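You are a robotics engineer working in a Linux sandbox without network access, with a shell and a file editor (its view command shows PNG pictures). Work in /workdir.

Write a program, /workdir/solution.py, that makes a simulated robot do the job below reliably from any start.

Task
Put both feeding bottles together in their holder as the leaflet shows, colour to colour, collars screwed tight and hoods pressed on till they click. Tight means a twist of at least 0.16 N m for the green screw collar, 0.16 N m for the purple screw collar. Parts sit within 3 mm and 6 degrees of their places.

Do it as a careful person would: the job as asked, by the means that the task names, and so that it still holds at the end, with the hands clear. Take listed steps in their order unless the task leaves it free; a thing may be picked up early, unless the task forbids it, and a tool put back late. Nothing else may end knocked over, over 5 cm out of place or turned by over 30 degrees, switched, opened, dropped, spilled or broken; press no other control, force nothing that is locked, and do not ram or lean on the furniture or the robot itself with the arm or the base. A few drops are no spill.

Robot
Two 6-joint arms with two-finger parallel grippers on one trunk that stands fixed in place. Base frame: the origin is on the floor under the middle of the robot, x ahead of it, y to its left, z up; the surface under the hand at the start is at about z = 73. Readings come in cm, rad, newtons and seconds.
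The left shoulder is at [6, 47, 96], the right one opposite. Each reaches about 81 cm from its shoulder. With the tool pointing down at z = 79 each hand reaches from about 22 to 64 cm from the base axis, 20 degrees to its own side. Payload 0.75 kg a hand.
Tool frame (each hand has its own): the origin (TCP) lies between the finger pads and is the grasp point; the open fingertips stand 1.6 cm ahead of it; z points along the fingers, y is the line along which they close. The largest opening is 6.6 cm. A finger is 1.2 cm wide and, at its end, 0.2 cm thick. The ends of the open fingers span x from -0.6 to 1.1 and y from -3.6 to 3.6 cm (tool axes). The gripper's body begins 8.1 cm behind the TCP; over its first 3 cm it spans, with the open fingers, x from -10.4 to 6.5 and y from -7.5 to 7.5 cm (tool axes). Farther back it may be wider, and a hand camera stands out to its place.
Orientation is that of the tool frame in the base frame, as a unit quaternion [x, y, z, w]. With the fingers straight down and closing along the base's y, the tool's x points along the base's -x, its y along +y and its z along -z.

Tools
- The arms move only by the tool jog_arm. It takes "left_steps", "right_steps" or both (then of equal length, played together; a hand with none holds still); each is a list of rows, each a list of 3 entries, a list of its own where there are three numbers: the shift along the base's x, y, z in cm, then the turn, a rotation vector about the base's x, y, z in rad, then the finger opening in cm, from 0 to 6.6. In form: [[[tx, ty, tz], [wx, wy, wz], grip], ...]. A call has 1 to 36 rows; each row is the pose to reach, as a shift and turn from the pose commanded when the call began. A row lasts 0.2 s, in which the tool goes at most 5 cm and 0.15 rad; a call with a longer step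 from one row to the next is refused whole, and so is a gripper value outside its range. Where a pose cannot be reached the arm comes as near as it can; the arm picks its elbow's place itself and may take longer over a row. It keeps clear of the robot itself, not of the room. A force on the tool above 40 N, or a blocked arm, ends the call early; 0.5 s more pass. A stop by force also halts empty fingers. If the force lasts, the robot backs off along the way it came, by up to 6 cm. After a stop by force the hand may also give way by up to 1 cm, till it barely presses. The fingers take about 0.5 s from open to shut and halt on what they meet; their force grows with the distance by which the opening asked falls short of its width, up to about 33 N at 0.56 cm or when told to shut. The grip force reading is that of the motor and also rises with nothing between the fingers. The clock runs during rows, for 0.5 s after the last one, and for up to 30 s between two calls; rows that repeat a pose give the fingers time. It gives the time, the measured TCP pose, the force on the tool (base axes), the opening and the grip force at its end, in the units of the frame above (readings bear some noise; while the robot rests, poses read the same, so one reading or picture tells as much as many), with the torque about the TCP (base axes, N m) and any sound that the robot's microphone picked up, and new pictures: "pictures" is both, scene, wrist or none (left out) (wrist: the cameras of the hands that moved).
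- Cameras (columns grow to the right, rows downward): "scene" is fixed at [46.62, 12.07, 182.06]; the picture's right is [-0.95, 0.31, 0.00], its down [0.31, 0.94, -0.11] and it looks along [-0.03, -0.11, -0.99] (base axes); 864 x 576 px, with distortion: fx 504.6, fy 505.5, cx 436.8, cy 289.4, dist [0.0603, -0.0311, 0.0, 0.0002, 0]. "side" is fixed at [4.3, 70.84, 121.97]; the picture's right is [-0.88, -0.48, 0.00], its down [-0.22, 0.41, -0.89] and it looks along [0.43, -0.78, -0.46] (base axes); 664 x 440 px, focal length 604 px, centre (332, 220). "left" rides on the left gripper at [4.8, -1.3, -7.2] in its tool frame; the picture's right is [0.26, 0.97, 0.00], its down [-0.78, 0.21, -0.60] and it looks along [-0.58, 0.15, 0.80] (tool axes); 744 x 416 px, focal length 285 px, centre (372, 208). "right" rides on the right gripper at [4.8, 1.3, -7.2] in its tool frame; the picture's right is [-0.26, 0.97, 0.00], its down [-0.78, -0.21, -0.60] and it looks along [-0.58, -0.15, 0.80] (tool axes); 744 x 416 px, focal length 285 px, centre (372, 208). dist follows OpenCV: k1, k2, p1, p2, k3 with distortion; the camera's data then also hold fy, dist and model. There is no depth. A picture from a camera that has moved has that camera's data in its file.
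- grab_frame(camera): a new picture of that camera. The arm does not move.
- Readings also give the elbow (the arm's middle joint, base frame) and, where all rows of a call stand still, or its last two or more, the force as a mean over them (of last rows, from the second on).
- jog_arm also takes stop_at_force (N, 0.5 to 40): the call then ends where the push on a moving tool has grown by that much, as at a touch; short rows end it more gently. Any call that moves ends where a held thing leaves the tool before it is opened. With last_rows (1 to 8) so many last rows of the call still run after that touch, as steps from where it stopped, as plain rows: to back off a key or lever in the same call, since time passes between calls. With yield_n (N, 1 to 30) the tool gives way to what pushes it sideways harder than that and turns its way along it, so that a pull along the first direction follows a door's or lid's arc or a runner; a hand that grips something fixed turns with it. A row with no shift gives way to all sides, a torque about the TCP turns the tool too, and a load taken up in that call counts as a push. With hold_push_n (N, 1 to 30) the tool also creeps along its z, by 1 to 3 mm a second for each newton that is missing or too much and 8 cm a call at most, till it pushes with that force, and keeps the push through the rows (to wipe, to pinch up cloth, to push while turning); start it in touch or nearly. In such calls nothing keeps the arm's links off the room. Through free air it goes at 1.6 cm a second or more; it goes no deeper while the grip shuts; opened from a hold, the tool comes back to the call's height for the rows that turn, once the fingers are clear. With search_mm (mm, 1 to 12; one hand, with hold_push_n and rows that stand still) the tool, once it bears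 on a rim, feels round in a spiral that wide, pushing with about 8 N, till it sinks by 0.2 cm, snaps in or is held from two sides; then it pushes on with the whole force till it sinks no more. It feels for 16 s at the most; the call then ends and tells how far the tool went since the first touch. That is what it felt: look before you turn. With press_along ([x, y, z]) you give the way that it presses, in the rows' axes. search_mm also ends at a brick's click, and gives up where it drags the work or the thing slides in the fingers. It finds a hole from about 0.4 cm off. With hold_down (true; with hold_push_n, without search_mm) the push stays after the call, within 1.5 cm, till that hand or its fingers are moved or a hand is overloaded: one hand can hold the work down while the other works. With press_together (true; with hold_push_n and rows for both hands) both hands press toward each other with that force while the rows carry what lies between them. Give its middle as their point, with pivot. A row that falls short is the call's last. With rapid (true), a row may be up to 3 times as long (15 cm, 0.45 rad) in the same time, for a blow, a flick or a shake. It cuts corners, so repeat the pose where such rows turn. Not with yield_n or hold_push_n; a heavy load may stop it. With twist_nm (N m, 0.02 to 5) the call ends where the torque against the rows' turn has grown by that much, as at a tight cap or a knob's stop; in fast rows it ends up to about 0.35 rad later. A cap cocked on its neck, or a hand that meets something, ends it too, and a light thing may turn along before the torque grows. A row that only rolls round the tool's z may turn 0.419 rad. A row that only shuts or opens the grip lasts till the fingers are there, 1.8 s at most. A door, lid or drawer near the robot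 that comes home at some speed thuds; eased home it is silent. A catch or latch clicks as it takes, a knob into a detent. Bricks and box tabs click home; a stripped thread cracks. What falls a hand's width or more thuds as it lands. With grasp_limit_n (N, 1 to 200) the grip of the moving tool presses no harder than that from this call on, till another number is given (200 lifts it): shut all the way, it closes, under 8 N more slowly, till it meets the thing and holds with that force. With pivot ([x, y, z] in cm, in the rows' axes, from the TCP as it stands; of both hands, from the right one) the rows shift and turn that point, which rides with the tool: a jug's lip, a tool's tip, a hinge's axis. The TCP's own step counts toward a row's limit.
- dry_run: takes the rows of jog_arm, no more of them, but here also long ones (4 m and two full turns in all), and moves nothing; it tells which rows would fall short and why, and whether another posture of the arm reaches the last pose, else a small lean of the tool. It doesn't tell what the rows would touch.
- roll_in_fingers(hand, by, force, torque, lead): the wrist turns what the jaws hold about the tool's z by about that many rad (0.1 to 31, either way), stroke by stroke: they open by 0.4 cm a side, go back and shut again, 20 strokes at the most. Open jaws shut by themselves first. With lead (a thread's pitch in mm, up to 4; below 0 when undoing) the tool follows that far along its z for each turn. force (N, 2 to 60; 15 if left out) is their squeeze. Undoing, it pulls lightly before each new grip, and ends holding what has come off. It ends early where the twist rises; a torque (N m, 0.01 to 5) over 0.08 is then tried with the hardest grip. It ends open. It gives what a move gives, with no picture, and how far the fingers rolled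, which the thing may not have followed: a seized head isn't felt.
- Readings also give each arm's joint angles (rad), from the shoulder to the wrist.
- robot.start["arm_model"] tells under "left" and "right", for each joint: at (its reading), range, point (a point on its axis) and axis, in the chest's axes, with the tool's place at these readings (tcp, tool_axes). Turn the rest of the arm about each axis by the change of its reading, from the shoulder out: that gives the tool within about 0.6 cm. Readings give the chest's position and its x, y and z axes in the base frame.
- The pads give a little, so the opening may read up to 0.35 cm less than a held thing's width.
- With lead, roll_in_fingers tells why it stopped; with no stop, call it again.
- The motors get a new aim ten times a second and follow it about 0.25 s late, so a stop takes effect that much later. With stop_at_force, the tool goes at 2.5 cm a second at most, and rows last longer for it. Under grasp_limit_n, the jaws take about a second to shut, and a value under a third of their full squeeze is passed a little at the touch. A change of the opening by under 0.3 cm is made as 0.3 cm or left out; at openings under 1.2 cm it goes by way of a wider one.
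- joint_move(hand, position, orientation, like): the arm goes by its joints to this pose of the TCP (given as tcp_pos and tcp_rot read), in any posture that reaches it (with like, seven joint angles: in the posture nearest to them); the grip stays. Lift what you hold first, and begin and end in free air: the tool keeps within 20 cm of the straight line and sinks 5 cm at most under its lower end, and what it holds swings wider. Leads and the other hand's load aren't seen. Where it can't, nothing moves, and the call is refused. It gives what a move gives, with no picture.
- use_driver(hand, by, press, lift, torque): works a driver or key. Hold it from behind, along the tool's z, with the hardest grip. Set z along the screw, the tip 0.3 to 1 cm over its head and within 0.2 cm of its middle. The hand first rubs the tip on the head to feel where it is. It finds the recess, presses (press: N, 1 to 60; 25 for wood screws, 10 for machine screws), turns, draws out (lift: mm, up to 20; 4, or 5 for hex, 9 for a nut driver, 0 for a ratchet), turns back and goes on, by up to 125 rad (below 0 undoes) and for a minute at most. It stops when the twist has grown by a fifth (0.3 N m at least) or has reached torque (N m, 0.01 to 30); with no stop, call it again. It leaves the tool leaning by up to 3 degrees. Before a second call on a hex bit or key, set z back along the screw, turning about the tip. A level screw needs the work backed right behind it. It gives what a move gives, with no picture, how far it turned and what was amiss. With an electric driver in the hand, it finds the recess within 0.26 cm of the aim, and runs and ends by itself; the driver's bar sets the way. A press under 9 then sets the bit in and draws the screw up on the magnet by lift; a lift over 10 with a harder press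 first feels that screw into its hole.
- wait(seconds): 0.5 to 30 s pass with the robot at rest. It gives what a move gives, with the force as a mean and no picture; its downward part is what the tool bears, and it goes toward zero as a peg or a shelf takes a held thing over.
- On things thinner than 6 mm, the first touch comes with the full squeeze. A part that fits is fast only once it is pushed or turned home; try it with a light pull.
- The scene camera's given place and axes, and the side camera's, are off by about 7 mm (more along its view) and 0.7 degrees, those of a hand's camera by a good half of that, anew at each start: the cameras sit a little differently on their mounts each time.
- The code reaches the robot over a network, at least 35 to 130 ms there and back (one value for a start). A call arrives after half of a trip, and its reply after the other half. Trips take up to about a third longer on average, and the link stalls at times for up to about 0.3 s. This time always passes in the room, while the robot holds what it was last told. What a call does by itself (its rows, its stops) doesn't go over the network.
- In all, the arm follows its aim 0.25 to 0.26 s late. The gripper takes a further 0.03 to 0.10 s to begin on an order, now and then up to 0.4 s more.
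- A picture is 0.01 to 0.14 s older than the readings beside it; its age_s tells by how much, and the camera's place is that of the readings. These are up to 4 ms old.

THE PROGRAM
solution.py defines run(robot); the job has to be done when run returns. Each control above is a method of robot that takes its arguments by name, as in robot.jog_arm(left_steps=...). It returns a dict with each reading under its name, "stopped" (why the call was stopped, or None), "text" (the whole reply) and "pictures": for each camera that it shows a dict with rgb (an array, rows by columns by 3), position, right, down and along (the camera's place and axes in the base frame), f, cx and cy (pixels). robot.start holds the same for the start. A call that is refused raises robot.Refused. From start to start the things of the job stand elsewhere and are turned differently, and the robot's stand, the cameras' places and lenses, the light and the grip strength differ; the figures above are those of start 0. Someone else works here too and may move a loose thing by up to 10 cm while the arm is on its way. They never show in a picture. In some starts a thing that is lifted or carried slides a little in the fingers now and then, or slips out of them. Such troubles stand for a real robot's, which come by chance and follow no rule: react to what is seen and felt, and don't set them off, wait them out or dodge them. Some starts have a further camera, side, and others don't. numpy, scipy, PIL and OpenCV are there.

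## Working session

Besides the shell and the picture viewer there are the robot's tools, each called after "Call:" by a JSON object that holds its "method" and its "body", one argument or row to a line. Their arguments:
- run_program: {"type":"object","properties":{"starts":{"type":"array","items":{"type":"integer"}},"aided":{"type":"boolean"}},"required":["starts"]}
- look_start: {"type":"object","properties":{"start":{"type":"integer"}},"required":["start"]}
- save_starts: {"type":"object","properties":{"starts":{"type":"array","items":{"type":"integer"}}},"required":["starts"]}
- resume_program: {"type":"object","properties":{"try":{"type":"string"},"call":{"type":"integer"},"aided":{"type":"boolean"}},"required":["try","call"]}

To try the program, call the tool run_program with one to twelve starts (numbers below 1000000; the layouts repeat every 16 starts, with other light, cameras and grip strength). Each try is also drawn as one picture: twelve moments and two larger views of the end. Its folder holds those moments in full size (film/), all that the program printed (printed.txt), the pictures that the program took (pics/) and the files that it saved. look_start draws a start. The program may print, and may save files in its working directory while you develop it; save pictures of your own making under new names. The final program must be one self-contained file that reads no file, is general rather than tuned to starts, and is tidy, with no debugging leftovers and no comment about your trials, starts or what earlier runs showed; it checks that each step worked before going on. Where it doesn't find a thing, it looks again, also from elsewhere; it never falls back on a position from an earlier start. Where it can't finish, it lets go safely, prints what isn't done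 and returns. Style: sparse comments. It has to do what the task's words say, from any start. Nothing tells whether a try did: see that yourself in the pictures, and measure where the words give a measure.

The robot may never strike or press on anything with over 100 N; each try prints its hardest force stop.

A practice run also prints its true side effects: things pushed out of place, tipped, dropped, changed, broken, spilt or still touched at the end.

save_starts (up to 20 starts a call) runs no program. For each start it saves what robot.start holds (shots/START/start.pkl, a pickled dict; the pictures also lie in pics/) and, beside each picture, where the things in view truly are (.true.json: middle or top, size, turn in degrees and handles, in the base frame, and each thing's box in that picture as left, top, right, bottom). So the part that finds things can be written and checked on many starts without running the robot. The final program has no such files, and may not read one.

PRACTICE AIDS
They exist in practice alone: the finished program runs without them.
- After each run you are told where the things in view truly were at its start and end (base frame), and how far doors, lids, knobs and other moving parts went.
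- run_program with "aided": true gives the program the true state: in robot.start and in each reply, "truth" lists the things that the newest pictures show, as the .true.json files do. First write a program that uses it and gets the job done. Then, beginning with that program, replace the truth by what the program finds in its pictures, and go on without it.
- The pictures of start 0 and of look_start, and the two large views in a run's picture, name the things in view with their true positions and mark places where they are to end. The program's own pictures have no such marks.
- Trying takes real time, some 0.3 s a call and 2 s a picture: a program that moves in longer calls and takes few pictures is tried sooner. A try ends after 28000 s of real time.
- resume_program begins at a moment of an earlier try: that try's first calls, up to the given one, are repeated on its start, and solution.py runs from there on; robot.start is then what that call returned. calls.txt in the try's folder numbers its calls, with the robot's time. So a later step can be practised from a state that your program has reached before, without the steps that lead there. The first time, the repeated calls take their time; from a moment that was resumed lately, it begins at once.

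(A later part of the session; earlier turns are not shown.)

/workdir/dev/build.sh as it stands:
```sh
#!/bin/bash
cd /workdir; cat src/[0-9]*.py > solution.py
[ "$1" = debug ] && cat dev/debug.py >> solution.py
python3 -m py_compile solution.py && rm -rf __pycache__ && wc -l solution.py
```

```bash
cd /workdir && cat src/7_job.py
```

```text
# ---------------------------------------------------------------- the job

TWIST, WOUND, STROKE, THREAD, SHOULDER_GAP = 0.21, -2.65, 4.9, 3 * np.pi, 4.6
TIPS = np.array([0.25, 0, 1.6])
SUNK = {'collar': 0.45, 'hood': 0.1}


class Job(Planner):

    def __init__(self, robot):
        super().__init__(robot)
        self.turned = dict.fromkeys(SETS, 0.0)

    def travel(self, arm, q):
        for other in self.arms:
            if other is not arm and q is not arm.home:
                self.park(other)
        if not arm.synced:
            arm.sync()
        arm.follow(self.route(arm, q))

    def park(self, arm):
        if abs(arm.q - arm.home).max() > 0.1:
            self.travel(arm, arm.home)

    def visit(self, arm, point, roll=0.0, lean=0.0):
        q = self.overlook(arm, point, roll, lean)
        if q is not None:
            self.travel(arm, q)
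        return q is not None

    def look(self, arm, *things, roam=False):
        """Take a picture, learn from all in it and tell whether some things are there (None: hidden)."""
        if arm.held and not self.holds(arm):
            raise Trouble(f'the {arm.held} is not in the hand')
        view = self.picture(arm)
        self.observe(view, things)
        return [self.inspect(view, thing, roam) for thing in things]

    def holds(self, arm):
        self.carry(arm)
        gap = arm.held.distance(apply(arm.tool(), PAD))[0]
        return arm.width > 0.4 and gap < (2.5 if arm.held is self.holder else 0.8)

    def overview(self):
        """Let the scene camera find what is missing or has been moved."""
        for arm in self.arms:
            self.park(arm)
            self.carry(arm)
        view, first = self.picture(), not self.table.any()
        if first:
            self.map_table(view)
        for thing, seen in self.observe(view, [arm.held for arm in self.arms]).items():
            if seen is False:
                self.inspect(view, thing)
        for thing in self.things:
            if thing.T is None:
                self.search(view, thing)
        if first:
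            self.add_pegs(view)

    def survey(self):
        """Find everything and learn the true geometry of both arms from views in varied postures."""
        self.overview()
        for thing in self.known():
            if thing.kind in RESTS:
                self.loosen(thing, LOOSE['part'] / 2)
        for arm in self.arms:
            near = [thing.centre() for thing in self.known(self.leaflet) if thing.centre()[1] * arm.side > 0]
            middle = np.mean(near or [arm.shoulder + [40, -15 * arm.side, -20]], 0)
            holder = middle if self.holder.T is None else self.holder.centre()
            for point, roll, lean in ((middle, 0, 0), (middle, 1.5, 0), (middle, 0, 0.6), (middle, -1.5, 0),
                                      (middle, -2.7, 0), (holder, -0.8, 0), ((middle + holder) / 2, 0.8, 0.3)):
                if self.visit(arm, point, roll * arm.side, lean):
                    self.look(arm)
                    self.check_bands(arm.view)
        if self.holder.T is None:
            self.find(self.holder)

    def find(self, thing):
        """Search from above, then with the hand cameras all over the table."""
        if thing.kind == 'collar':
            self.parts['hood', thing.colour].T = None  # It may have been mistaken for the collar.
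        self.overview()
        for arm in self.arms:
            for reach, swing in zip(*grid([45, 62, 32], [0.7, 0.2, -0.3, 1.1])):
                point = arm.shoulder * [1, 1, 0] + turn(2, -arm.side * swing) @ [reach, 0, TABLE]
                if thing.T is None and self.visit(arm, point):
                    view = self.picture(arm)
                    self.observe(view)
                    self.map_table(view)
                    self.search(view, thing)
        if thing.T is None:
            raise Trouble(f'the {thing} is not to be found')

    def base_of(self, kind, colour):
        return self.holder if kind == 'bottle' else self.parts['bottle', colour]

    def seat_of(self, kind, colour):
        base = self.base_of(kind, colour)
        return base.T @ shift(RINGS[colour] * (base is self.holder) + SEATS[kind].height * Z)

    def misfit(self, part, seat):
        """How far a part is off a seat: sideways, in height and in tilt."""
        T = inverse(seat) @ part.T
        away = part.centre(T) - part.middle
        return norm(away[:2]), away[2], tilt_of(T)

    def examine(self, thing, roll):
        """Look down on a thing from close by, and forget it where it does not show."""
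        arm = self.nearest(thing.centre())
        if self.visit(arm, thing.centre(), roll) and not all(self.look(arm, thing, roam=True)):
            thing.T = None

    def make_room(self, thing):
        """Put aside the nearest loose part that may keep the hand from a thing."""
        others = [other for other in self.known(thing, *self.mounted) if other.kind in RESTS]
        for other in sorted(others, key=lambda other: norm(other.centre() - thing.centre()))[:2]:
            rests = [rest for rest in self.rests(other) if norm(other.centre(rest) - thing.centre()) > 15]
            if norm(other.centre() - thing.centre()) < 14 and self.plan(other, rests):
                plan = self.pick(other, rests)
                return self.lay(plan.arm, plan.goal)

    def approach(self, thing, goals, base):
        """Go to where a thing is seen and can be taken on its way to one of the goals. Returns the plan."""
        seen = False
        for attempt in range(8):
            if thing.T is None:
                self.find(thing)
            if not seen and (attempt or tilt_of(thing.T) > 0.5):
                self.examine(thing, (attempt + 1) % 3 - 1)
            plan = None if thing.T is None else self.plan(thing, goals, base)
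            if plan is None:
                if base and attempt % 2 and thing.T is not None:
                    self.make_room(thing)
                seen = False
                continue
            arm, gate = plan.arm, thing.T @ plan.grasp @ shift(-BACK * Z)
            away = difference(gate, arm.tool())
            if seen and norm(away[:3]) < 1.5 and norm(away[3:]) < 0.2:
                arm.settle(gate, tolerance=0.2)
                return plan
            arm.opening = plan.grip.opening
            self.travel(arm, arm.solve(gate)[0])
            seen, = self.look(arm, thing, roam=True)
            aside, above, _ = self.misfit(thing, goals[0])
            # What lies deeper than the seat is another part that has been fitted already.
            if not seen or base in self.mounted and aside < 2.5 and above < -0.6:
                thing.T, seen = None, False
            elif tilt_of(thing.T) < 0.09 and thing.kind in RESTS:
                for ground in (TABLE, TABLE + 0.8):
                    if abs(thing.T[2, 3] - ground) < 0.3:
                        self.level(thing, ground)
        raise Trouble(f'there is no way to take the {thing}')

    def pick(self, thing, goals, base=None):
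        plan = self.approach(thing, goals, base)
        arm, target = plan.arm, thing.T @ plan.grasp
        arm.opening = plan.grip.opening
        arm.move(target @ shift(-1.2 * Z))
        if not all(self.look(arm, thing)) or norm(difference(thing.T @ plan.grasp, target)[:3]) > 0.7:
            raise Trouble(f'the {thing} was not where the hand went')
        target = thing.T @ plan.grasp
        arm.settle(target @ shift(-1.2 * Z), PAD, 0.1)
        arm.move(target, speed=0.4)
        arm.settle(target, PAD, 0.13)
        arm.jaws(0, plan.grip.force)
        if abs(arm.width - plan.grip.width) > 0.4:
            raise Trouble(f'the grip on the {thing} is wrong')
        self.carry(arm)
        self.loosen(thing, [0.08, 0.08, 0.04, 0.02, 0.02, 0.02])
        arm.held, arm.grip, arm.grasp = thing, plan.grip, plan.grasp
        arm.reload(thing is self.holder)
        arm.move(lift(4.5 if thing.kind == 'vent' else 3) @ arm.tool())
        self.look(arm, thing)
        return plan

    def aimed(self, arm, goal):
        """The tool pose that brings the held thing to a goal, without turning it about its own axis."""
        self.carry(arm)
        M = inverse(goal) @ arm.held.T
        spin = np.arctan2(M[1, 0] - M[0, 1], M[0, 0] + M[1, 1]) if arm.held.kind in RESTS else 0
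        return goal @ pose(turn(2, spin)) @ inverse(arm.held.T) @ arm.tool()

    def gate(self, arm, goal, base=None):
        """The best tool pose that holds the load in the free air over a goal, or None."""
        self.carry(arm)
        thing, clear = arm.held, SEATS[base and arm.held.kind].clear
        tools = goal @ spins(thing.kind) @ inverse(thing.T) @ arm.tool()
        cost = self.rate(arm, tools, arm.grip.opening, clear, [thing, base])
        return lift(clear) @ tools[cost.argmin()] if np.isfinite(cost.min()) else None

    def hover(self, arm, goal, base):
        """Carry the held thing to the free air over its goal, with a look at its base on the way."""
        sure = base is None
        for _ in range(4):
            before = goal()
            gate = self.gate(arm, before, base)
            if gate is None:
                raise Trouble(f'the {arm.held} cannot be brought to its place as it is held')
            if sure:
                return self.travel(arm, arm.solve(gate)[0])
            self.travel(arm, self.vantage(arm, base, gate))
            seen = self.look(arm, base, arm.held)[0]
            sure = seen and norm(difference(goal(), before)[:3]) < 1.5
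            if not seen:
                self.overview()
        raise Trouble(f'the place for the {arm.held} could not be made out')

    def sink(self, arm, target, rim):
        """Go down to a tool pose in short steps. Returns False where the load is caught on the rim."""
        for height in np.linspace(rim + 0.3, -0.1, 2 + round(rim / 0.45))[1:]:
            arm.move(lift(height) @ target, speed=0.15, free=False)
            above = arm.tool()[2, 3] - target[2, 3]
            if above - height > (0.35 if above > rim - 0.4 else 0.7):
                break
        return above < max(rim - 0.4, 0.3)

    def insert(self, arm, goal, base):
        """Lower the held part into its place. Where it catches on a rim, lift it a little and aim anew."""
        self.hover(arm, goal, base)
        part, seat = arm.held, SEATS[arm.held.kind]
        self.look(arm, base, part)
        target = self.aimed(arm, goal())
        arm.settle(lift(seat.clear) @ target, tolerance=0.2)
        for _ in range(8):
            arm.move(lift(seat.rim + 0.3) @ target, speed=0.5)
            if self.look(arm, base, part)[1] is False:
                raise Trouble(f'the {part} is not seen over its place')
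            target, foot = self.aimed(arm, goal()), (inverse(arm.tool()) @ part.T)[:3, 3]
            arm.settle(lift(seat.rim + 0.3) @ target, foot)
            if self.sink(arm, target, seat.rim) and self.look(arm, base, part)[1] is not False:
                aside, above, tilt = self.misfit(part, goal())
                if aside < (0.7 if base is self.holder else 0.35) and above < 0.45 and tilt < 0.12:
                    return
            self.loosen(base, NUDGE / 8)
        raise Trouble(f'the {part} does not go into its place')

    def lay(self, arm, rest):
        """Leave the held thing on the table. Where it does not show in the hand, feel for the table."""
        self.hover(arm, lambda: rest, None)
        doubt = 0 if all(self.look(arm, arm.held)) else 2.7
        target = self.aimed(arm, rest)
        arm.move(lift(doubt + 0.3) @ target, speed=0.5)
        arm.settle(lift(doubt + 0.3) @ target, tolerance=0.2)
        self.sink(arm, target, doubt)
        self.let_go(arm)

    def empty(self, arm):
        thing, arm.held = arm.held, None
        if thing.kind == 'teat':
            thing.squash(Z, 1)
        arm.reload(thing is self.holder)
        return thing

    def let_go(self, arm):
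        self.carry(arm)
        self.loosen(self.empty(arm), [0.15, 0.15, 0.2, 0.04, 0.04, 0.04])
        arm.jaws(arm.grip.opening)
        arm.move(arm.tool() @ shift(-BACK * Z))

    def set_down(self, arm):
        """Leave the held thing at some free place on the table."""
        thing = arm.held
        here = [thing.resting(thing.centre(), 0, np.arctan2(thing.T[1, 0], thing.T[0, 0]), TABLE)]
        for height in (0, 0.5, 1.5):
            for rest in self.rests(thing) if thing.kind in RESTS else here:
                if self.gate(arm, lift(height) @ rest) is not None:
                    return self.lay(arm, lift(height) @ rest)
        raise Trouble(f'there is no place to leave the {thing}')

    def set_holder(self):
        for arm in self.arms:
            if arm.held:
                self.set_down(arm)
        if self.holder.T is None:
            self.find(self.holder)
        goals = self.holder_goals()
        if len(goals):
            plan = self.pick(self.holder, goals)
            self.lay(plan.arm, plan.goal)
            self.level(self.holder, TABLE)
            if not all(self.look(plan.arm, self.holder)):
                self.overview()

    def fetch(self, part, colour):
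        """Get a part in hand as it is needed, setting it down and taking it anew where one grasp won't do."""
        for _ in range(4):
            self.overview()
            seat = self.seat_of(part.kind, colour)
            plan = self.pick(part, [seat], self.base_of(part.kind, colour))
            if plan.goal is seat:
                return plan.arm
            self.lay(plan.arm, plan.goal)
        raise Trouble(f'the {part} cannot be taken as it is needed')

    def seated(self, arm, part, colour, sunk=0.0):
        """Look at a part from two sides and tell whether it sits in its place."""
        base = self.base_of(part.kind, colour)
        self.look(arm, base, part)
        self.travel(arm, self.vantage(arm, part, arm.tool()))
        seen = self.look(arm, base, part)[1]
        seat = lift(-sunk) @ self.seat_of(part.kind, colour)
        _, above, tilt = self.misfit(part, seat)
        if not seen or not -0.5 < above < 0.3 or tilt > 0.09:
            return False
        self.level(part, seat[2, 3])
        return self.misfit(part, seat)[0] < 0.25

    def over(self, part, colour, opening):
        """Bring a hand straight above a part on a bottle, wound back. Returns the arm and its pose by height."""
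        bottle = self.parts['bottle', colour]
        arm, tools = self.nearest(bottle.centre()), SPINS @ pose(turn(1, np.pi)) @ shift(-TIPS)
        q, room = arm.solve(bottle.T @ lift(SEATS['hood'].height + 4.5) @ tools)
        best = abs(q[:, 5] - WOUND).argmin()
        if room[best] < -0.05:
            raise Trouble(f'the {bottle} is out of reach')
        arm.opening = opening
        self.travel(arm, arm.solve(lift(3) @ arm.tool(q[best]))[0])
        if not any(self.look(arm, bottle, part)):
            self.overview()
            raise Trouble(f'the {part} is not seen on its bottle')
        return arm, lambda height: bottle.T @ lift(height) @ tools[best]

    def arrived(self, part, colour):
        """Whether a part that was left or lost on the way has come to sit in its place."""
        if part.T is None:
            self.overview()
        seat, lost = self.seat_of(part.kind, colour), part.T is None
        arm = self.nearest(seat[:3, 3])
        if not lost and self.misfit(part, seat)[0] > 2 or not self.visit(arm, part.centre(seat)):
            return False
        if lost:
            part.T = seat
            self.forget(part.slot, LOOSE['part'] / 2)
        seen = self.look(arm, self.base_of(part.kind, colour), part)[1]
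        if seen and self.seated(arm, part, colour):
            return True
        if lost or not seen:
            part.T = None
        return False

    def place(self, kind, colour):
        part, base = self.parts[kind, colour], self.base_of(kind, colour)
        arm = next((arm for arm in self.arms if arm.held is part), None)
        if not arm and (kind == 'hood' and self.clicked() or self.arrived(part, colour)):
            return
        arm = arm or self.fetch(part, colour)
        self.loosen(base, NUDGE / 8)
        self.insert(arm, lambda: self.seat_of(kind, colour), base)
        if kind == 'hood':
            self.snap(arm, (6, 12, 17, 21))
        self.let_go(arm)
        if not self.seated(arm, part, colour):
            raise Trouble(f'the {part} does not sit right')

    def stroke(self, arm, collar):
        """Press on the collar's shoulder, so that the bottle stays, and turn. Returns whether the collar resisted."""
        arm.press(6)
        arm.jaws(0)
        if abs(arm.width - 4.05) > 0.35:
            raise Trouble(f'the grip on the {collar} is wrong')
        for _ in range(3):
            arm.press(30)
        try:
            arm.roll(STROKE, TIPS, twist_nm=TWIST)
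        except Trouble as stop:
            if 'torque grew' not in str(stop):
                raise
            return True
        resists = arm.moment[2] > TWIST + 0.05
        arm.press(3)
        return resists

    def screw(self, colour):
        """Turn a collar down in strokes until it has resisted twice at the end of its thread."""
        bottle, collar = self.parts['bottle', colour], self.parts['collar', colour]
        arm, tool = self.over(collar, colour, SHOULDER_GAP)
        before = False
        for _ in range(6):
            shoulder = SEATS['collar'].height + 2 - SUNK['collar'] * min(self.turned[colour] / THREAD, 1)
            arm.move(tool(shoulder + 1))
            self.loosen(collar, [0.02, 0.02, 0.2, 0, 0, 0])
            if not any(self.look(arm, bottle, collar)):
                raise Trouble(f'the {collar} is not seen on its bottle')
            arm.settle(tool(shoulder + 1), TIPS, 0.08)
            start = arm.q
            arm.move(tool(shoulder - 0.1), speed=0.3, free=False)
            resists = self.stroke(arm, collar)
            angle = arm.q[5] - start[5]
            self.turned[colour] += angle
            arm.jaws(6.2)
            arm.move(lift(1.7) @ arm.tool(), free=False)
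            if before and resists and self.turned[colour] > THREAD - 1:
                arm.move(lift(4) @ arm.tool())
                if self.seated(arm, collar, colour, SUNK['collar']):
                    return
                break
            before = resists
            arm.roll(-angle, TIPS)
            arm.jaws(SHOULDER_GAP)
        raise Trouble(f'the {collar} is not screwed down')

    def clicked(self):
        return any(sound in arm.heard for arm in self.arms for sound in ('snap', 'click'))

    def snap(self, arm, forces):
        """Press on a hood harder and harder until it clicks."""
        rest = arm.q
        for force in forces:
            if not self.clicked():
                arm.press(force)
        arm.drive([rest], free=False)

    def press_home(self, colour):
        """Where a hood has not clicked yet, press on its dome with the fingertips."""
        hood, top = self.parts['hood', colour], SEATS['hood'].height + 4.2
        if not self.clicked():
            arm, tool = self.over(hood, colour, 2.0)
            arm.move(tool(top + 0.8))
            arm.settle(tool(top + 0.8), TIPS, 0.08)
            arm.move(tool(top - 0.2), speed=0.3, free=False)
            self.snap(arm, (6, 12, 18, 24, 29, 33, 34, 34))
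            arm.move(lift(4) @ arm.tool())
        if not self.clicked():
            raise Trouble(f'the {hood} does not click')

    def recover(self, regrip):
        """After a mishap, see what the hands still hold and draw them back into free air."""
        for arm in self.arms:
            if not arm.synced:
                arm.sync()
            if arm.held:
                arm.jaws(0, arm.grip.force)
                if arm.width < 0.4:
                    self.empty(arm).T = None
            if arm.held:
                arm.move(lift(4 if arm.tool()[2, 3] < 95 else 0) @ arm.tool())
                if not self.holds(arm):
                    arm.held.T = arm.tool() @ inverse(arm.grasp)
                if regrip or abs(arm.width - arm.grip.width) > 0.4:
                    self.set_down(arm)
            elif self.clearance(apply(arm.tool(), hand_points(arm.width)), []) < 3:
                arm.jaws(6.6)
                arm.move(arm.tool() @ shift(-BACK * Z))

    def persist(self, step, *args):
        for attempt in range(9):
            try:
                if attempt:
                    self.recover(regrip=attempt % 3 == 0)
                return step(*args)
            except (Trouble, self.robot.Refused) as trouble:
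                failure = trouble
        raise Trouble(failure)

    def fit(self, kind, colour):
        twins = [self.parts[kind, each] for each in SETS]
        if kind in ('vent', 'teat') and colour == SETS[0] and all(twin.T is not None for twin in twins):
            self.parts.update(zip([(kind, each) for each in SETS], sorted(twins, key=lambda twin: -twin.T[1, 3])))
        part, base = self.parts[kind, colour], self.base_of(kind, colour)
        for arm in self.arms:
            arm.heard = ''
        self.persist(self.place, kind, colour)
        if kind in SUNK:
            self.persist(self.screw if kind == 'collar' else self.press_home, colour)
        if kind == 'bottle':
            self.mounted.append(part)
        else:
            base.pieces.append(Piece(SHAPES[kind], part.colour, lift(SEATS[kind].height - SUNK.get(kind, 0))))
            self.things.remove(part)

    def withdraw(self):
        self.recover(regrip=True)
        for arm in self.arms:
            self.park(arm)

    def run(self):
        steps = [(kind, colour) for kind in ORDER for colour in SETS]
        try:
            self.persist(self.survey)
            self.persist(self.set_holder)
            while steps:
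                self.fit(*steps[0])
                del steps[0]
        except Trouble as trouble:
            print(f'Stopped because {trouble}. Not done:', ', '.join(f'{kind} of the {colour} bottle' for kind, colour in steps))
        try:
            self.persist(self.withdraw)
        except Trouble as trouble:
            print(f'The hands are not clear because {trouble}.')


def run(robot):
    Job(robot).run()
```

```bash
cd /workdir && dev/build.sh && grep -n "truth\|open(\|pickle" solution.py; awk 'length>130' solution.py | wc -l; python3 -m pyflakes solution.py 2>/dev/null; cp solution.py dev/solution_038.py
```

```text
1657 solution.py
769:        return self.open(self.robot.grab_frame(camera=name)['pictures'][name], arm)
771:    def open(self, picture, arm):
0
```

Call:
{"method": "run_program", "body": {
  "starts": [1000,1001,1002,1003,1004,1005,1006,1007,1008,1009,1010,1011]
}}

```text
start 1000: the program ran to its end; ended at 895 s after 548 calls; force stops 0; side effects: none; picture: runs/038_start1000/film.png
truly, at the start (base frame, cm): twin bottle holder middle [56.3, -10.1, 74.8], turned -148.0 degrees; green banded bottle middle [57.4, 33.3, 79.2], turned 12.0 degrees; blue vent tube middle [61.3, 23.3, 78.2], turned 43.0 degrees; amber teat middle [40.5, 18.4, 75.6], turned 97.0 degrees; purple banded bottle middle [71.7, -34.8, 78.4], turned 14.0 degrees; blue vent tube middle [58.2, -30.2, 78.2], turned -109.0 degrees; amber teat middle [53.2, -28.4, 75.8], turned -109.0 degrees; green screw collar middle [50.3, 19.8, 75.1], turned 69.0 degrees; green teat hood middle [48.2, 36.1, 75.7], turned -149.0 degrees; purple screw collar middle [39.8, -31.7, 75.1], turned 23.0 degrees; purple teat hood middle [46.1, -39.2, 75.9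], turned -109.0 degrees; purple bottle board middle [50.6, -33.9, 74.9], turned -109.0 degrees; green bottle board middle [52.1, 24.8, 74.9], turned -91.0 degrees
truly, at the end (base frame, cm): twin bottle holder middle [42.9, 0.7, 74.8], turned -87.0 degrees; green banded bottle middle [42.8, 5.6, 79.5], turned 156.0 degrees; blue vent tube middle [42.8, 5.5, 82.1], turned -158.0 degrees; amber teat middle [42.8, 5.5, 87.2], turned 41.0 degrees; purple banded bottle middle [43.2, -4.0, 79.5], turned 73.0 degrees; blue vent tube middle [43.2, -4.0, 82.1], turned -95.0 degrees; amber teat middle [43.2, -4.0, 87.2], turned -78.0 degrees; green screw collar middle [42.8, 5.6, 85.0], turned 63.0 degrees; green teat hood middle [42.8, 5.6, 88.0], turned 121.0 degrees; purple screw collar middle [43.2, -4.0, 85.0], turned 89.0 degrees; purple teat hood middle [43.2, -4.0, 88.0], turned -132.0 degrees; purple bottle board middle [50.6, -33.9, 74.9], turned -109.0 degrees

start 1001: the program ran to its end; ended at 855 s after 523 calls; force stops 0; side effects: none; picture: runs/038_start1001/film.png
truly, at the start (base frame, cm): twin bottle holder middle [36.2, -1.9, 74.8], turned 17.0 degrees; green banded bottle middle [37.1, 50.8, 78.4], turned 84.0 degrees; blue vent tube middle [45.0, 34.0, 78.2], turned 11.0 degrees; amber teat middle [34.1, 31.9, 75.8], turned -120.0 degrees; purple banded bottle middle [61.9, -17.2, 78.4], turned 123.0 degrees; blue vent tube middle [42.8, -35.7, 77.4], turned -165.0 degrees; amber teat middle [29.1, -13.4, 75.0], turned 137.0 degrees; green screw collar middle [30.2, 39.1, 74.9], turned -53.0 degrees; green teat hood middle [47.2, 50.6, 75.1], turned 43.0 degrees; purple screw collar middle [59.0, -29.2, 74.3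], turned 5.0 degrees; purple teat hood middle [29.3, -31.5, 75.1], turned -67.0 degrees; green bottle board middle [40.0, 33.0, 74.9], turned -120.0 degrees; purple bottle board middle [44.5, -21.0, 74.9], turned -90.0 degrees; feeding bottle leaflet middle [72.7, 15.4, 86.3], turned -106.0 degrees
truly, at the end (base frame, cm): twin bottle holder middle [40.6, 1.1, 74.8], turned -93.0 degrees; green banded bottle middle [41.0, 5.9, 79.5], turned 155.0 degrees; blue vent tube middle [40.9, 5.9, 82.1], turned 114.0 degrees; amber teat middle [40.9, 5.9, 87.2], turned 171.0 degrees; purple banded bottle middle [40.4, -3.6, 79.5], turned 19.0 degrees; blue vent tube middle [40.5, -3.6, 82.1], turned 89.0 degrees; amber teat middle [40.4, -3.5, 87.2], turned -55.0 degrees; green screw collar middle [41.0, 5.9, 85.0], turned 86.0 degrees; green teat hood middle [41.0, 5.9, 88.0], turned -21.0 degrees; purple screw collar middle [40.4, -3.6, 85.0], turned 118.0 degrees; purple teat hood middle [40.4, -3.6, 88.0], turned 113.0 degrees; green bottle board middle [40.0, 33.0, 74.9], turned -120.0 degrees

start 1002: the program ran to its end; ended at 1006 s after 633 calls; force stops 0; side effects: none; picture: runs/038_start1002/film.png
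truly, at the start (base frame, cm): twin bottle holder middle [44.6, -8.6, 74.8], turned 80.0 degrees; green banded bottle middle [50.7, 41.2, 78.4], turned 44.0 degrees; blue vent tube middle [50.1, 32.9, 78.2], turned -105.0 degrees; amber teat middle [37.9, 20.5, 75.8], turned -113.0 degrees; purple banded bottle middle [62.6, -39.4, 75.5], turned -83.0 degrees; blue vent tube middle [47.5, -23.4, 78.2], turned -25.0 degrees; amber teat middle [27.4, -22.4, 75.0], turned 155.0 degrees; green screw collar middle [37.8, 41.3, 74.3], turned -172.0 degrees; green teat hood middle [30.8, 27.1, 75.6], turned -96.0 degrees; purple screw collar middle [32.6, -35.4, 75.1], turned -161.0 degrees; purple teat hood middle [48.0, -35.4, 75.9], turned 132.0 degrees; purple bottle board middle [43.4, -31.3, 74.9], turned -88.0 degrees; green bottle board middle [43.5, 27.0, 74.9], turned -90.0 degrees; feeding bottle leaflet middle [76.2, -5.2, 86.3], turned -75.0 degrees
truly, at the end (base frame, cm): twin bottle holder middle [41.8, -4.0, 74.8], turned -40.0 degrees; green banded bottle middle [38.1, -1.0, 79.5], turned -19.0 degrees; blue vent tube middle [38.2, -0.9, 82.1], turned -174.0 degrees; amber teat middle [38.2, -0.9, 87.2], turned 117.0 degrees; purple banded bottle middle [45.5, -7.2, 79.5], turned -103.0 degrees; blue vent tube middle [45.6, -7.2, 82.1], turned -126.0 degrees; amber teat middle [45.6, -7.2, 87.2], turned -24.0 degrees; green screw collar middle [38.1, -1.0, 85.0], turned -176.0 degrees; green teat hood middle [38.1, -1.0, 88.0], turned -50.0 degrees; purple screw collar middle [45.5, -7.2, 85.0], turned -177.0 degrees; purple teat hood middle [45.5, -7.2, 88.0], turned 153.0 degrees; purple bottle board middle [43.4, -31.3, 74.9], turned -88.0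 degrees; green bottle board middle [43.5, 27.0, 74.9], turned -90.0 degrees

start 1003: the program ran to its end; ended at 1028 s after 641 calls; force stops 0; side effects: none; picture: runs/038_start1003/film.png
truly, at the start (base frame, cm): twin bottle holder middle [40.8, -0.6, 74.8], turned 15.0 degrees; green banded bottle middle [43.7, 22.3, 79.2], turned 26.0 degrees; blue vent tube middle [38.6, 35.3, 78.2], turned -59.0 degrees; amber teat middle [36.0, 20.3, 75.4], turned 18.0 degrees; purple banded bottle middle [62.5, -41.4, 78.4], turned -130.0 degrees; blue vent tube middle [44.9, -23.0, 78.2], turned 61.0 degrees; amber teat middle [34.6, -21.8, 75.0], turned -27.0 degrees; green screw collar middle [46.3, 41.4, 74.3], turned 135.0 degrees; green teat hood middle [52.4, 30.8, 75.9], turned -169.0 degrees; purple screw collar middle [66.1, -26.6, 74.3], turned -135.0 degrees; purple teat hood middle [51.0, -32.9, 75.9], turned 60.0 degrees; green bottle board middle [48.5, 27.0, 74.9], turned -90.0 degrees; purple bottle board middle [49.5, -31.0, 74.9], turned -90.0 degrees
truly, at the end (base frame, cm): twin bottle holder middle [42.2, -0.7, 74.8], turned -85.0 degrees; green banded bottle middle [41.8, 4.0, 79.5], turned -21.0 degrees; blue vent tube middle [41.7, 4.1, 82.1], turned -109.0 degrees; amber teat middle [41.7, 4.1, 87.2], turned -159.0 degrees; purple banded bottle middle [42.7, -5.5, 79.5], turned -88.0 degrees; blue vent tube middle [42.8, -5.6, 82.1], turned 64.0 degrees; amber teat middle [42.7, -5.6, 87.2], turned 116.0 degrees; green screw collar middle [41.8, 4.0, 85.0], turned -40.0 degrees; green teat hood middle [41.8, 4.0, 88.0], turned 153.0 degrees; purple screw collar middle [42.7, -5.5, 85.0], turned 82.0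 degrees; purple teat hood middle [42.7, -5.5, 88.0], turned -119.0 degrees; purple bottle board middle [49.5, -31.0, 74.9], turned -90.0 degrees; green bottle board middle [48.5, 27.0, 74.9], turned -90.0 degrees

start 1004: the program ran to its end; ended at 905 s after 602 calls; force stops 0; side effects: none; picture: runs/038_start1004/film.png
truly, at the start (base frame, cm): twin bottle holder middle [41.8, -1.7, 74.8], turned 9.0 degrees; green banded bottle middle [37.6, 22.2, 79.2], turned -117.0 degrees; blue vent tube middle [29.6, 25.9, 77.4], turned 124.0 degrees; amber teat middle [52.5, 16.0, 75.8], turned 110.0 degrees; purple banded bottle middle [61.4, -45.3, 78.4], turned 52.0 degrees; blue vent tube middle [50.5, -30.0, 78.2], turned -90.0 degrees; amber teat middle [32.8, -21.8, 75.0], turned 178.0 degrees; green screw collar middle [50.5, 37.0, 74.3], turned -168.0 degrees; green teat hood middle [30.0, 17.0, 75.1], turned 90.0 degrees; purple screw collar middle [32.5, -34.2, 74.8], turned -34.0 degrees; purple teat hood middle [45.2, -44.9, 75.9], turned 16.0 degrees; purple bottle board middle [44.5, -36.0, 74.9], turned -90.0 degrees; green bottle board middle [43.5, 22.0, 74.9], turned -90.0 degrees; feeding bottle leaflet middle [72.9, -2.6, 86.3], turned -88.0 degrees
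truly, at the end (base frame, cm): twin bottle holder middle [40.2, -1.8, 74.8], turned -61.0 degrees; green banded bottle middle [37.8, 2.5, 79.5], turned 94.0 degrees; blue vent tube middle [37.8, 2.5, 82.1], turned 3.0 degrees; amber teat middle [37.8, 2.5, 87.2], turned -65.0 degrees; purple banded bottle middle [42.6, -5.9, 79.5], turned 97.0 degrees; blue vent tube middle [42.5, -6.0, 82.1], turned -90.0 degrees; amber teat middle [42.6, -6.0, 87.2], turned 99.0 degrees; green screw collar middle [37.8, 2.5, 85.0], turned -121.0 degrees; green teat hood middle [37.8, 2.5, 88.0], turned 148.0 degrees; purple screw collar middle [42.6, -5.9, 85.0], turned 80.0 degrees; purple teat hood middle [42.6, -5.9, 88.0], turned 42.0 degrees; purple bottle board middle [44.5, -36.0, 74.9], turned -90.0 degrees; green bottle board middle [43.5, 22.0, 74.9], turned -90.0 degrees

start 1005: the program ran to its end; ended at 951 s after 623 calls; force stops 0; side effects: none; picture: runs/038_start1005/film.png
truly, at the start (base frame, cm): twin bottle holder middle [49.5, -4.4, 74.8], turned -114.0 degrees; green banded bottle middle [57.5, 36.7, 78.4], turned -176.0 degrees; blue vent tube middle [57.4, 24.0, 78.2], turned -141.0 degrees; amber teat middle [38.9, 15.2, 75.8], turned 121.0 degrees; purple banded bottle middle [61.5, -38.3, 79.2], turned 151.0 degrees; blue vent tube middle [34.5, -28.6, 77.4], turned 149.0 degrees; amber teat middle [61.9, -49.7, 75.0], turned -4.0 degrees; green screw collar middle [49.9, 28.2, 75.1], turned -52.0 degrees; green teat hood middle [39.0, 33.2, 75.6], turned -145.0 degrees; purple screw collar middle [55.1, -33.2, 75.1], turned 104.0 degrees; purple teat hood middle [34.1, -38.3, 75.1], turned 67.0 degrees; green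 bottle board middle [48.5, 22.0, 74.9], turned -90.0 degrees; purple bottle board middle [55.2, -31.9, 74.9], turned -120.0 degrees
truly, at the end (base frame, cm): twin bottle holder middle [43.4, 0.5, 74.8], turned -83.0 degrees; green banded bottle middle [42.8, 5.3, 79.5], turned 119.0 degrees; blue vent tube middle [42.8, 5.4, 82.1], turned -173.0 degrees; amber teat middle [42.8, 5.4, 87.2], turned 107.0 degrees; purple banded bottle middle [44.0, -4.3, 79.5], turned 96.0 degrees; blue vent tube middle [44.1, -4.3, 82.1], turned -80.0 degrees; amber teat middle [44.1, -4.3, 87.2], turned -132.0 degrees; green screw collar middle [42.8, 5.3, 85.0], turned 61.0 degrees; green teat hood middle [42.8, 5.3, 88.0], turned -48.0 degrees; purple screw collar middle [44.0, -4.3, 85.0], turned -111.0 degrees; purple teat hood middle [44.0, -4.3, 87.9], turned -30.0 degrees

start 1006: the program ran to its end; ended at 952 s after 560 calls; force stops 0; side effects: none; picture: runs/038_start1006/film.png
truly, at the start (base frame, cm): twin bottle holder middle [44.6, -9.7, 74.8], turned -169.0 degrees; green banded bottle middle [55.0, 18.8, 79.2], turned -98.0 degrees; blue vent tube middle [41.2, 31.8, 77.4], turned 137.0 degrees; amber teat middle [53.9, 31.2, 75.0], turned -94.0 degrees; purple banded bottle middle [63.3, -42.5, 78.4], turned 154.0 degrees; blue vent tube middle [52.1, -55.7, 77.4], turned 48.0 degrees; amber teat middle [34.0, -30.2, 75.0], turned -51.0 degrees; green screw collar middle [56.4, 10.7, 75.1], turned -157.0 degrees; green teat hood middle [44.7, 14.4, 75.9], turned 51.0 degrees; purple screw collar middle [34.6, -42.2, 74.3], turned -113.0 degrees; purple teat hood middle [55.2, -44.7, 75.9], turned -153.0 degrees; green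 bottle board middle [48.4, 14.7, 74.9], turned -98.0 degrees; purple bottle board middle [49.5, -41.0, 74.9], turned -90.0 degrees
truly, at the end (base frame, cm): twin bottle holder middle [43.3, -6.6, 74.8], turned -59.0 degrees; green banded bottle middle [40.8, -2.4, 79.5], turned -172.0 degrees; blue vent tube middle [40.7, -2.4, 82.1], turned 164.0 degrees; amber teat middle [40.7, -2.4, 87.2], turned -124.0 degrees; purple banded bottle middle [45.7, -10.7, 79.5], turned -161.0 degrees; blue vent tube middle [45.6, -10.7, 82.1], turned 85.0 degrees; amber teat middle [45.6, -10.7, 87.2], turned -70.0 degrees; green screw collar middle [40.8, -2.4, 85.0], turned -67.0 degrees; green teat hood middle [40.8, -2.4, 88.0], turned 85.0 degrees; purple screw collar middle [45.7, -10.7, 85.0], turned -49.0 degrees; purple teat hood middle [45.7, -10.7, 88.0], turned -113.0 degrees; purple bottle board middle [49.5, -41.0, 74.9], turned -90.0 degrees

start 1007: the program ran to its end; ended at 905 s after 585 calls; force stops 0; side effects: none; picture: runs/038_start1007/film.png
truly, at the start (base frame, cm): twin bottle holder middle [40.2, -1.8, 74.8], turned -76.0 degrees; green banded bottle middle [54.1, 41.5, 79.2], turned -13.0 degrees; blue vent tube middle [54.5, 26.0, 78.2], turned -90.0 degrees; amber teat middle [46.5, 30.9, 75.8], turned 109.0 degrees; purple banded bottle middle [50.9, -27.3, 79.2], turned -72.0 degrees; blue vent tube middle [53.2, -19.7, 78.2], turned -171.0 degrees; amber teat middle [44.3, -19.9, 75.8], turned -21.0 degrees; green screw collar middle [34.7, 28.3, 74.3], turned -62.0 degrees; green teat hood middle [35.7, 44.7, 75.1], turned 138.0 degrees; purple screw collar middle [34.1, -23.1, 74.3], turned 110.0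 degrees; purple teat hood middle [63.8, -26.8, 75.1], turned 78.0 degrees; green bottle board middle [48.5, 32.0, 74.9], turned -90.0 degrees
truly, at the end (base frame, cm): twin bottle holder middle [40.2, -1.8, 74.8], turned -76.0 degrees; green banded bottle middle [39.0, 2.8, 79.5], turned -99.0 degrees; blue vent tube middle [39.1, 2.7, 82.1], turned -168.0 degrees; amber teat middle [39.1, 2.7, 87.2], turned 53.0 degrees; purple banded bottle middle [41.4, -6.5, 79.5], turned 150.0 degrees; blue vent tube middle [41.4, -6.5, 82.1], turned 37.0 degrees; amber teat middle [41.4, -6.6, 87.2], turned -173.0 degrees; green screw collar middle [39.0, 2.8, 85.0], turned -66.0 degrees; green teat hood middle [39.0, 2.8, 88.0], turned -44.0 degrees; purple screw collar middle [41.4, -6.5, 85.0], turned 62.0 degrees; purple teat hood middle [41.4, -6.5, 88.0], turned 123.0 degrees; green bottle board middle [48.5, 32.0, 74.9], turned -90.0 degrees

start 1008: the program ran to its end; ended at 877 s after 593 calls; force stops 0; side effects: none; picture: runs/038_start1008/film.png
truly, at the start (base frame, cm): twin bottle holder middle [41.1, -13.9, 74.8], turned -23.0 degrees; green banded bottle middle [56.8, 31.3, 79.2], turned 62.0 degrees; blue vent tube middle [43.9, 36.9, 77.4], turned 20.0 degrees; amber teat middle [56.2, 20.0, 75.8], turned 104.0 degrees; purple banded bottle middle [54.0, -40.2, 79.2], turned 28.0 degrees; blue vent tube middle [35.1, -25.4, 77.4], turned -7.0 degrees; amber teat middle [51.3, -28.0, 75.8], turned 159.0 degrees; green screw collar middle [38.7, 22.6, 75.1], turned 10.0 degrees; green teat hood middle [46.0, 28.5, 75.9], turned -90.0 degrees; purple screw collar middle [48.5, -46.1, 75.1], turned -119.0 degrees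; purple teat hood middle [40.8, -42.3, 75.6], turned 108.0 degrees; purple bottle board middle [54.4, -38.4, 74.9], turned -113.0 degrees; green bottle board middle [48.5, 22.0, 74.9], turned -90.0 degrees
truly, at the end (base frame, cm): twin bottle holder middle [42.5, -0.2, 74.8], turned -82.0 degrees; green banded bottle middle [41.9, 4.5, 79.5], turned -27.0 degrees; blue vent tube middle [42.0, 4.6, 82.1], turned -49.0 degrees; amber teat middle [42.0, 4.6, 87.2], turned 80.0 degrees; purple banded bottle middle [43.1, -5.1, 79.5], turned -18.0 degrees; blue vent tube middle [43.2, -5.0, 82.1], turned -111.0 degrees; amber teat middle [43.2, -5.0, 87.2], turned 85.0 degrees; green screw collar middle [41.9, 4.5, 85.0], turned 66.0 degrees; green teat hood middle [41.9, 4.5, 88.0], turned -144.0 degrees; purple screw collar middle [43.1, -5.1, 85.0], turned 4.0 degrees; purple teat hood middle [43.1, -5.1, 88.0], turned 23.0 degrees

start 1009: the program ran to its end; ended at 410 s after 247 calls; force stops 0; side effects: none; picture: runs/038_start1009/film.png
truly, at the start (base frame, cm): twin bottle holder middle [41.4, -4.6, 74.8], turned -50.0 degrees; green banded bottle middle [49.3, 30.1, 79.2], turned -50.0 degrees; blue vent tube middle [42.2, 42.0, 77.4], turned 108.0 degrees; amber teat middle [58.0, 28.2, 75.8], turned -7.0 degrees; purple banded bottle middle [66.7, -25.8, 75.5], turned 101.0 degrees; blue vent tube middle [63.0, -44.4, 77.4], turned 100.0 degrees; amber teat middle [36.9, -20.9, 75.6], turned -91.0 degrees; green screw collar middle [37.9, 23.8, 75.0], turned -17.0 degrees; green teat hood middle [55.0, 41.9, 75.1], turned 128.0 degrees; purple screw collar middle [33.1, -29.3, 74.3], turned 165.0 degrees; purple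 teat hood middle [41.8, -36.1, 75.9], turned 125.0 degrees; green bottle board middle [48.9, 25.5, 74.9], turned -88.0 degrees; purple bottle board middle [49.0, -28.4, 74.9], turned -85.0 degrees
truly, at the end (base frame, cm): twin bottle holder middle [41.5, -4.6, 74.8], turned -49.0 degrees; green banded bottle middle [38.4, -1.0, 79.5], turned -84.0 degrees; blue vent tube middle [42.2, 42.0, 77.4], turned 108.0 degrees; amber teat middle [58.0, 28.2, 75.8], turned -7.0 degrees; purple banded bottle middle [51.5, -46.1, 78.4], turned 157.0 degrees; blue vent tube middle [63.0, -44.4, 77.4], turned 100.0 degrees; amber teat middle [36.9, -20.9, 75.6], turned -91.0 degrees; green screw collar middle [37.9, 23.8, 75.0], turned -17.0 degrees; green teat hood middle [55.0, 41.9, 75.1], turned 128.0 degrees; purple screw collar middle [33.1, -29.3, 74.3], turned 165.0 degrees; purple teat hood middle [41.8, -36.1, 75.9], turned 125.0 degrees; purple bottle board middle [49.0, -28.4, 74.9], turned -85.0 degrees
Stopped because the purple bottle is not seen over its place. Not done: bottle of the purple bottle, vent of the green bottle, vent of the purple bottle, teat of the green bottle, teat of the purple bottle, collar of the green bottle, collar of the purple bottle, hood of the green bottle, hood of the purple bottle

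start 1010: the program ran to its end; ended at 999 s after 637 calls; force stops 0; side effects: none; picture: runs/038_start1010/film.png
truly, at the start (base frame, cm): twin bottle holder middle [52.7, -7.1, 74.8], turned 158.0 degrees; green banded bottle middle [51.2, 21.2, 79.2], turned -176.0 degrees; blue vent tube middle [42.2, 18.7, 78.2], turned -155.0 degrees; amber teat middle [40.1, 11.2, 75.8], turned 41.0 degrees; purple banded bottle middle [65.4, -46.6, 78.4], turned 173.0 degrees; blue vent tube middle [54.7, -21.5, 77.4], turned 19.0 degrees; amber teat middle [35.3, -21.7, 75.0], turned -72.0 degrees; green screw collar middle [52.3, 35.4, 74.3], turned 13.0 degrees; green teat hood middle [42.2, 36.5, 75.1], turned -16.0 degrees; purple screw collar middle [47.7, -38.7, 75.1], turned 101.0 degrees; purple teat hood middle [36.7, -44.4, 75.6], turned -16.0 degrees; purple bottle board middle [49.5, -36.0, 74.9], turned -90.0 degrees; green bottle board middle [48.4, 17.4, 74.9], turned -96.0 degrees
truly, at the end (base frame, cm): twin bottle holder middle [42.1, -5.3, 74.8], turned -46.0 degrees; green banded bottle middle [38.9, -1.9, 79.5], turned -46.0 degrees; blue vent tube middle [38.9, -1.9, 82.1], turned -3.0 degrees; amber teat middle [38.9, -1.9, 87.2], turned 146.0 degrees; purple banded bottle middle [45.4, -8.9, 79.5], turned -160.0 degrees; blue vent tube middle [45.4, -8.8, 82.1], turned 15.0 degrees; amber teat middle [45.4, -8.8, 87.2], turned -92.0 degrees; green screw collar middle [38.9, -1.9, 85.0], turned 42.0 degrees; green teat hood middle [38.9, -1.9, 88.0], turned 42.0 degrees; purple screw collar middle [45.4, -8.9, 85.0], turned 11.0 degrees; purple teat hood middle [45.4, -8.9, 88.0], turned 135.0 degrees;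 purple bottle board middle [49.5, -36.0, 74.9], turned -90.0 degrees

start 1011: the program ran to its end; ended at 977 s after 617 calls; force stops 0; side effects: none; picture: runs/038_start1011/film.png
truly, at the start (base frame, cm): twin bottle holder middle [45.3, -13.5, 74.8], turned 148.0 degrees; green banded bottle middle [57.5, 20.7, 79.2], turned 60.0 degrees; blue vent tube middle [35.2, 11.0, 77.4], turned 139.0 degrees; amber teat middle [35.1, 31.1, 75.0], turned 42.0 degrees; purple banded bottle middle [65.7, -39.8, 78.4], turned -178.0 degrees; blue vent tube middle [54.6, -31.3, 78.2], turned -30.0 degrees; amber teat middle [33.8, -31.9, 75.0], turned 154.0 degrees; green screw collar middle [52.6, 31.1, 74.3], turned -177.0 degrees; green teat hood middle [43.6, 31.0, 75.1], turned -65.0 degrees; purple screw collar middle [36.3, -40.7, 74.3], turned -112.0 degrees; purple teat hood middle [39.2, -49.5, 75.7], turned -136.0 degrees; purple bottle board middle [50.0, -40.7, 74.9], turned -87.0 degrees; green bottle board middle [49.2, 16.2, 74.9], turned -89.0 degrees
truly, at the end (base frame, cm): twin bottle holder middle [42.4, -5.8, 74.8], turned -52.0 degrees; green banded bottle middle [39.5, -2.1, 79.5], turned -55.0 degrees; blue vent tube middle [39.5, -2.0, 82.1], turned 80.0 degrees; amber teat middle [39.5, -2.0, 87.2], turned 80.0 degrees; purple banded bottle middle [45.4, -9.7, 79.5], turned -119.0 degrees; blue vent tube middle [45.4, -9.7, 82.1], turned -8.0 degrees; amber teat middle [45.4, -9.7, 87.2], turned 39.0 degrees; green screw collar middle [39.5, -2.1, 85.0], turned -1.0 degrees; green teat hood middle [39.5, -2.1, 88.0], turned 4.0 degrees; purple screw collar middle [45.4, -9.7, 85.0], turned -22.0 degrees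; purple teat hood middle [45.4, -9.7, 88.0], turned 175.0 degrees; purple bottle board middle [50.0, -40.7, 74.9], turned -87.0 degrees
```

```bash
cd /workdir; ls runs/038_start1009 runs/038_start1009/pics | head -30; cat runs/038_start1009/printed.txt; sed -n 1,260p runs/038_start1009/calls.txt | cut -c1-150 | tail -150
```

```text
runs/038_start1009:
calls.txt
film
film.png
pics
printed.txt
solution.py

runs/038_start1009/pics:
000_left.json
000_left.png
000_right.json
000_right.png
000_scene.json
000_scene.png
000_side.json
000_side.png
006_scene.json
006_scene.png
009_left.json
009_left.png
012_left.json
012_left.png
015_left.json
015_left.png
017_left.json
017_left.png
020_left.json
020_left.png
023_left.json
Stopped because the purple bottle is not seen over its place. Not done: bottle of the purple bottle, vent of the green bottle, vent of the purple bottle, teat of the green bottle, teat of the purple bottle, collar of the green bottle, collar of the purple bottle, hood of the green bottle, hood of the purple bottle
98 181.0 s jog_arm
99 183.0 s jog_arm
100 190.1 s jog_arm
101 190.2 s grab_frame
102 193.6 s jog_arm
103 193.7 s grab_frame
104 202.0 s jog_arm
105 202.1 s grab_frame
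106 204.7 s jog_arm
107 206.5 s jog_arm
108 206.5 s grab_frame
109 208.6 s jog_arm
110 210.2 s jog_arm
111 211.6 s jog_arm
112 211.7 s grab_frame
113 220.7 s jog_arm
114 224.8 s jog_arm
115 224.9 s grab_frame
116 227.7 s jog_arm
117 227.8 s grab_frame
118 229.5 s jog_arm
119 231.1 s jog_arm
120 231.1 s grab_frame
121 233.3 s jog_arm
122 234.9 s jog_arm
123 236.3 s jog_arm
124 236.4 s grab_frame
125 239.2 s jog_arm
126 239.2 s grab_frame
127 240.8 s jog_arm
128 242.4 s jog_arm
129 242.5 s grab_frame
130 244.6 s jog_arm
131 246.1 s jog_arm
132 247.4 s jog_arm
133 247.5 s grab_frame
134 250.1 s jog_arm
135 250.2 s grab_frame
136 251.8 s jog_arm
137 252.8 s jog_arm
138 253.8 s jog_arm
139 255.4 s jog_arm
140 255.4 s grab_frame
141 257.6 s jog_arm
142 259.1 s jog_arm
143 263.1 s jog_arm
144 263.2 s grab_frame
145 265.6 s jog_arm
146 266.9 s jog_arm
147 268.5 s jog_arm
148 270.5 s jog_arm
149 274.6 s jog_arm
150 274.7 s grab_frame
151 278.7 s jog_arm
152 278.8 s grab_frame
153 280.6 s jog_arm
154 282.4 s jog_arm
155 282.5 s grab_frame
156 283.9 s jog_arm
157 284.8 s jog_arm
158 286.2 s jog_arm
159 287.2 s jog_arm
160 288.9 s jog_arm
161 290.2 s jog_arm
162 290.3 s grab_frame
163 293.9 s jog_arm
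164 294.0 s grab_frame
165 296.7 s jog_arm
166 296.8 s grab_frame
167 298.4 s jog_arm
168 299.4 s jog_arm
169 301.0 s jog_arm
170 301.1 s grab_frame
171 303.1 s jog_arm
172 304.7 s jog_arm
173 306.4 s jog_arm
174 306.5 s grab_frame
175 308.7 s jog_arm
176 308.8 s grab_frame
177 310.3 s jog_arm
178 311.9 s jog_arm
179 311.9 s grab_frame
180 313.9 s jog_arm
181 315.4 s jog_arm
182 317.1 s jog_arm
183 317.2 s grab_frame
184 319.4 s jog_arm
185 319.4 s grab_frame
186 321.0 s jog_arm
187 322.0 s jog_arm
188 322.9 s jog_arm
189 324.5 s jog_arm
190 324.6 s grab_frame
191 326.5 s jog_arm
192 328.1 s jog_arm
193 332.3 s jog_arm
194 332.3 s grab_frame
195 334.7 s jog_arm
196 336.2 s jog_arm
197 337.8 s jog_arm
198 339.8 s jog_arm
199 343.1 s jog_arm
200 343.1 s grab_frame
201 347.2 s jog_arm
202 347.3 s grab_frame
203 349.2 s jog_arm
204 349.2 s grab_frame
205 351.1 s jog_arm
206 352.0 s jog_arm
207 353.8 s jog_arm
208 353.9 s grab_frame
209 355.2 s jog_arm
210 356.6 s jog_arm
211 358.2 s jog_arm
212 359.6 s jog_arm
213 359.6 s grab_frame
214 363.3 s jog_arm
215 363.4 s grab_frame
216 366.1 s jog_arm
217 366.2 s grab_frame
218 367.8 s jog_arm
219 369.6 s jog_arm
220 369.7 s grab_frame
221 371.8 s jog_arm
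222 373.3 s jog_arm
223 375.0 s jog_arm
224 375.3 s grab_frame
225 377.5 s jog_arm
226 377.6 s grab_frame
227 379.2 s jog_arm
228 380.8 s jog_arm
229 380.9 s grab_frame
230 382.8 s jog_arm
231 384.4 s jog_arm
232 386.0 s jog_arm
233 386.1 s grab_frame
234 388.3 s jog_arm
235 388.4 s grab_frame
236 390.6 s jog_arm
237 390.6 s grab_frame
238 392.5 s jog_arm
239 394.1 s jog_arm
240 398.3 s jog_arm
241 398.4 s grab_frame
242 400.6 s jog_arm
243 401.6 s jog_arm
244 403.2 s jog_arm
245 404.8 s jog_arm
246 406.8 s jog_arm
247 410.0 s jog_arm
```

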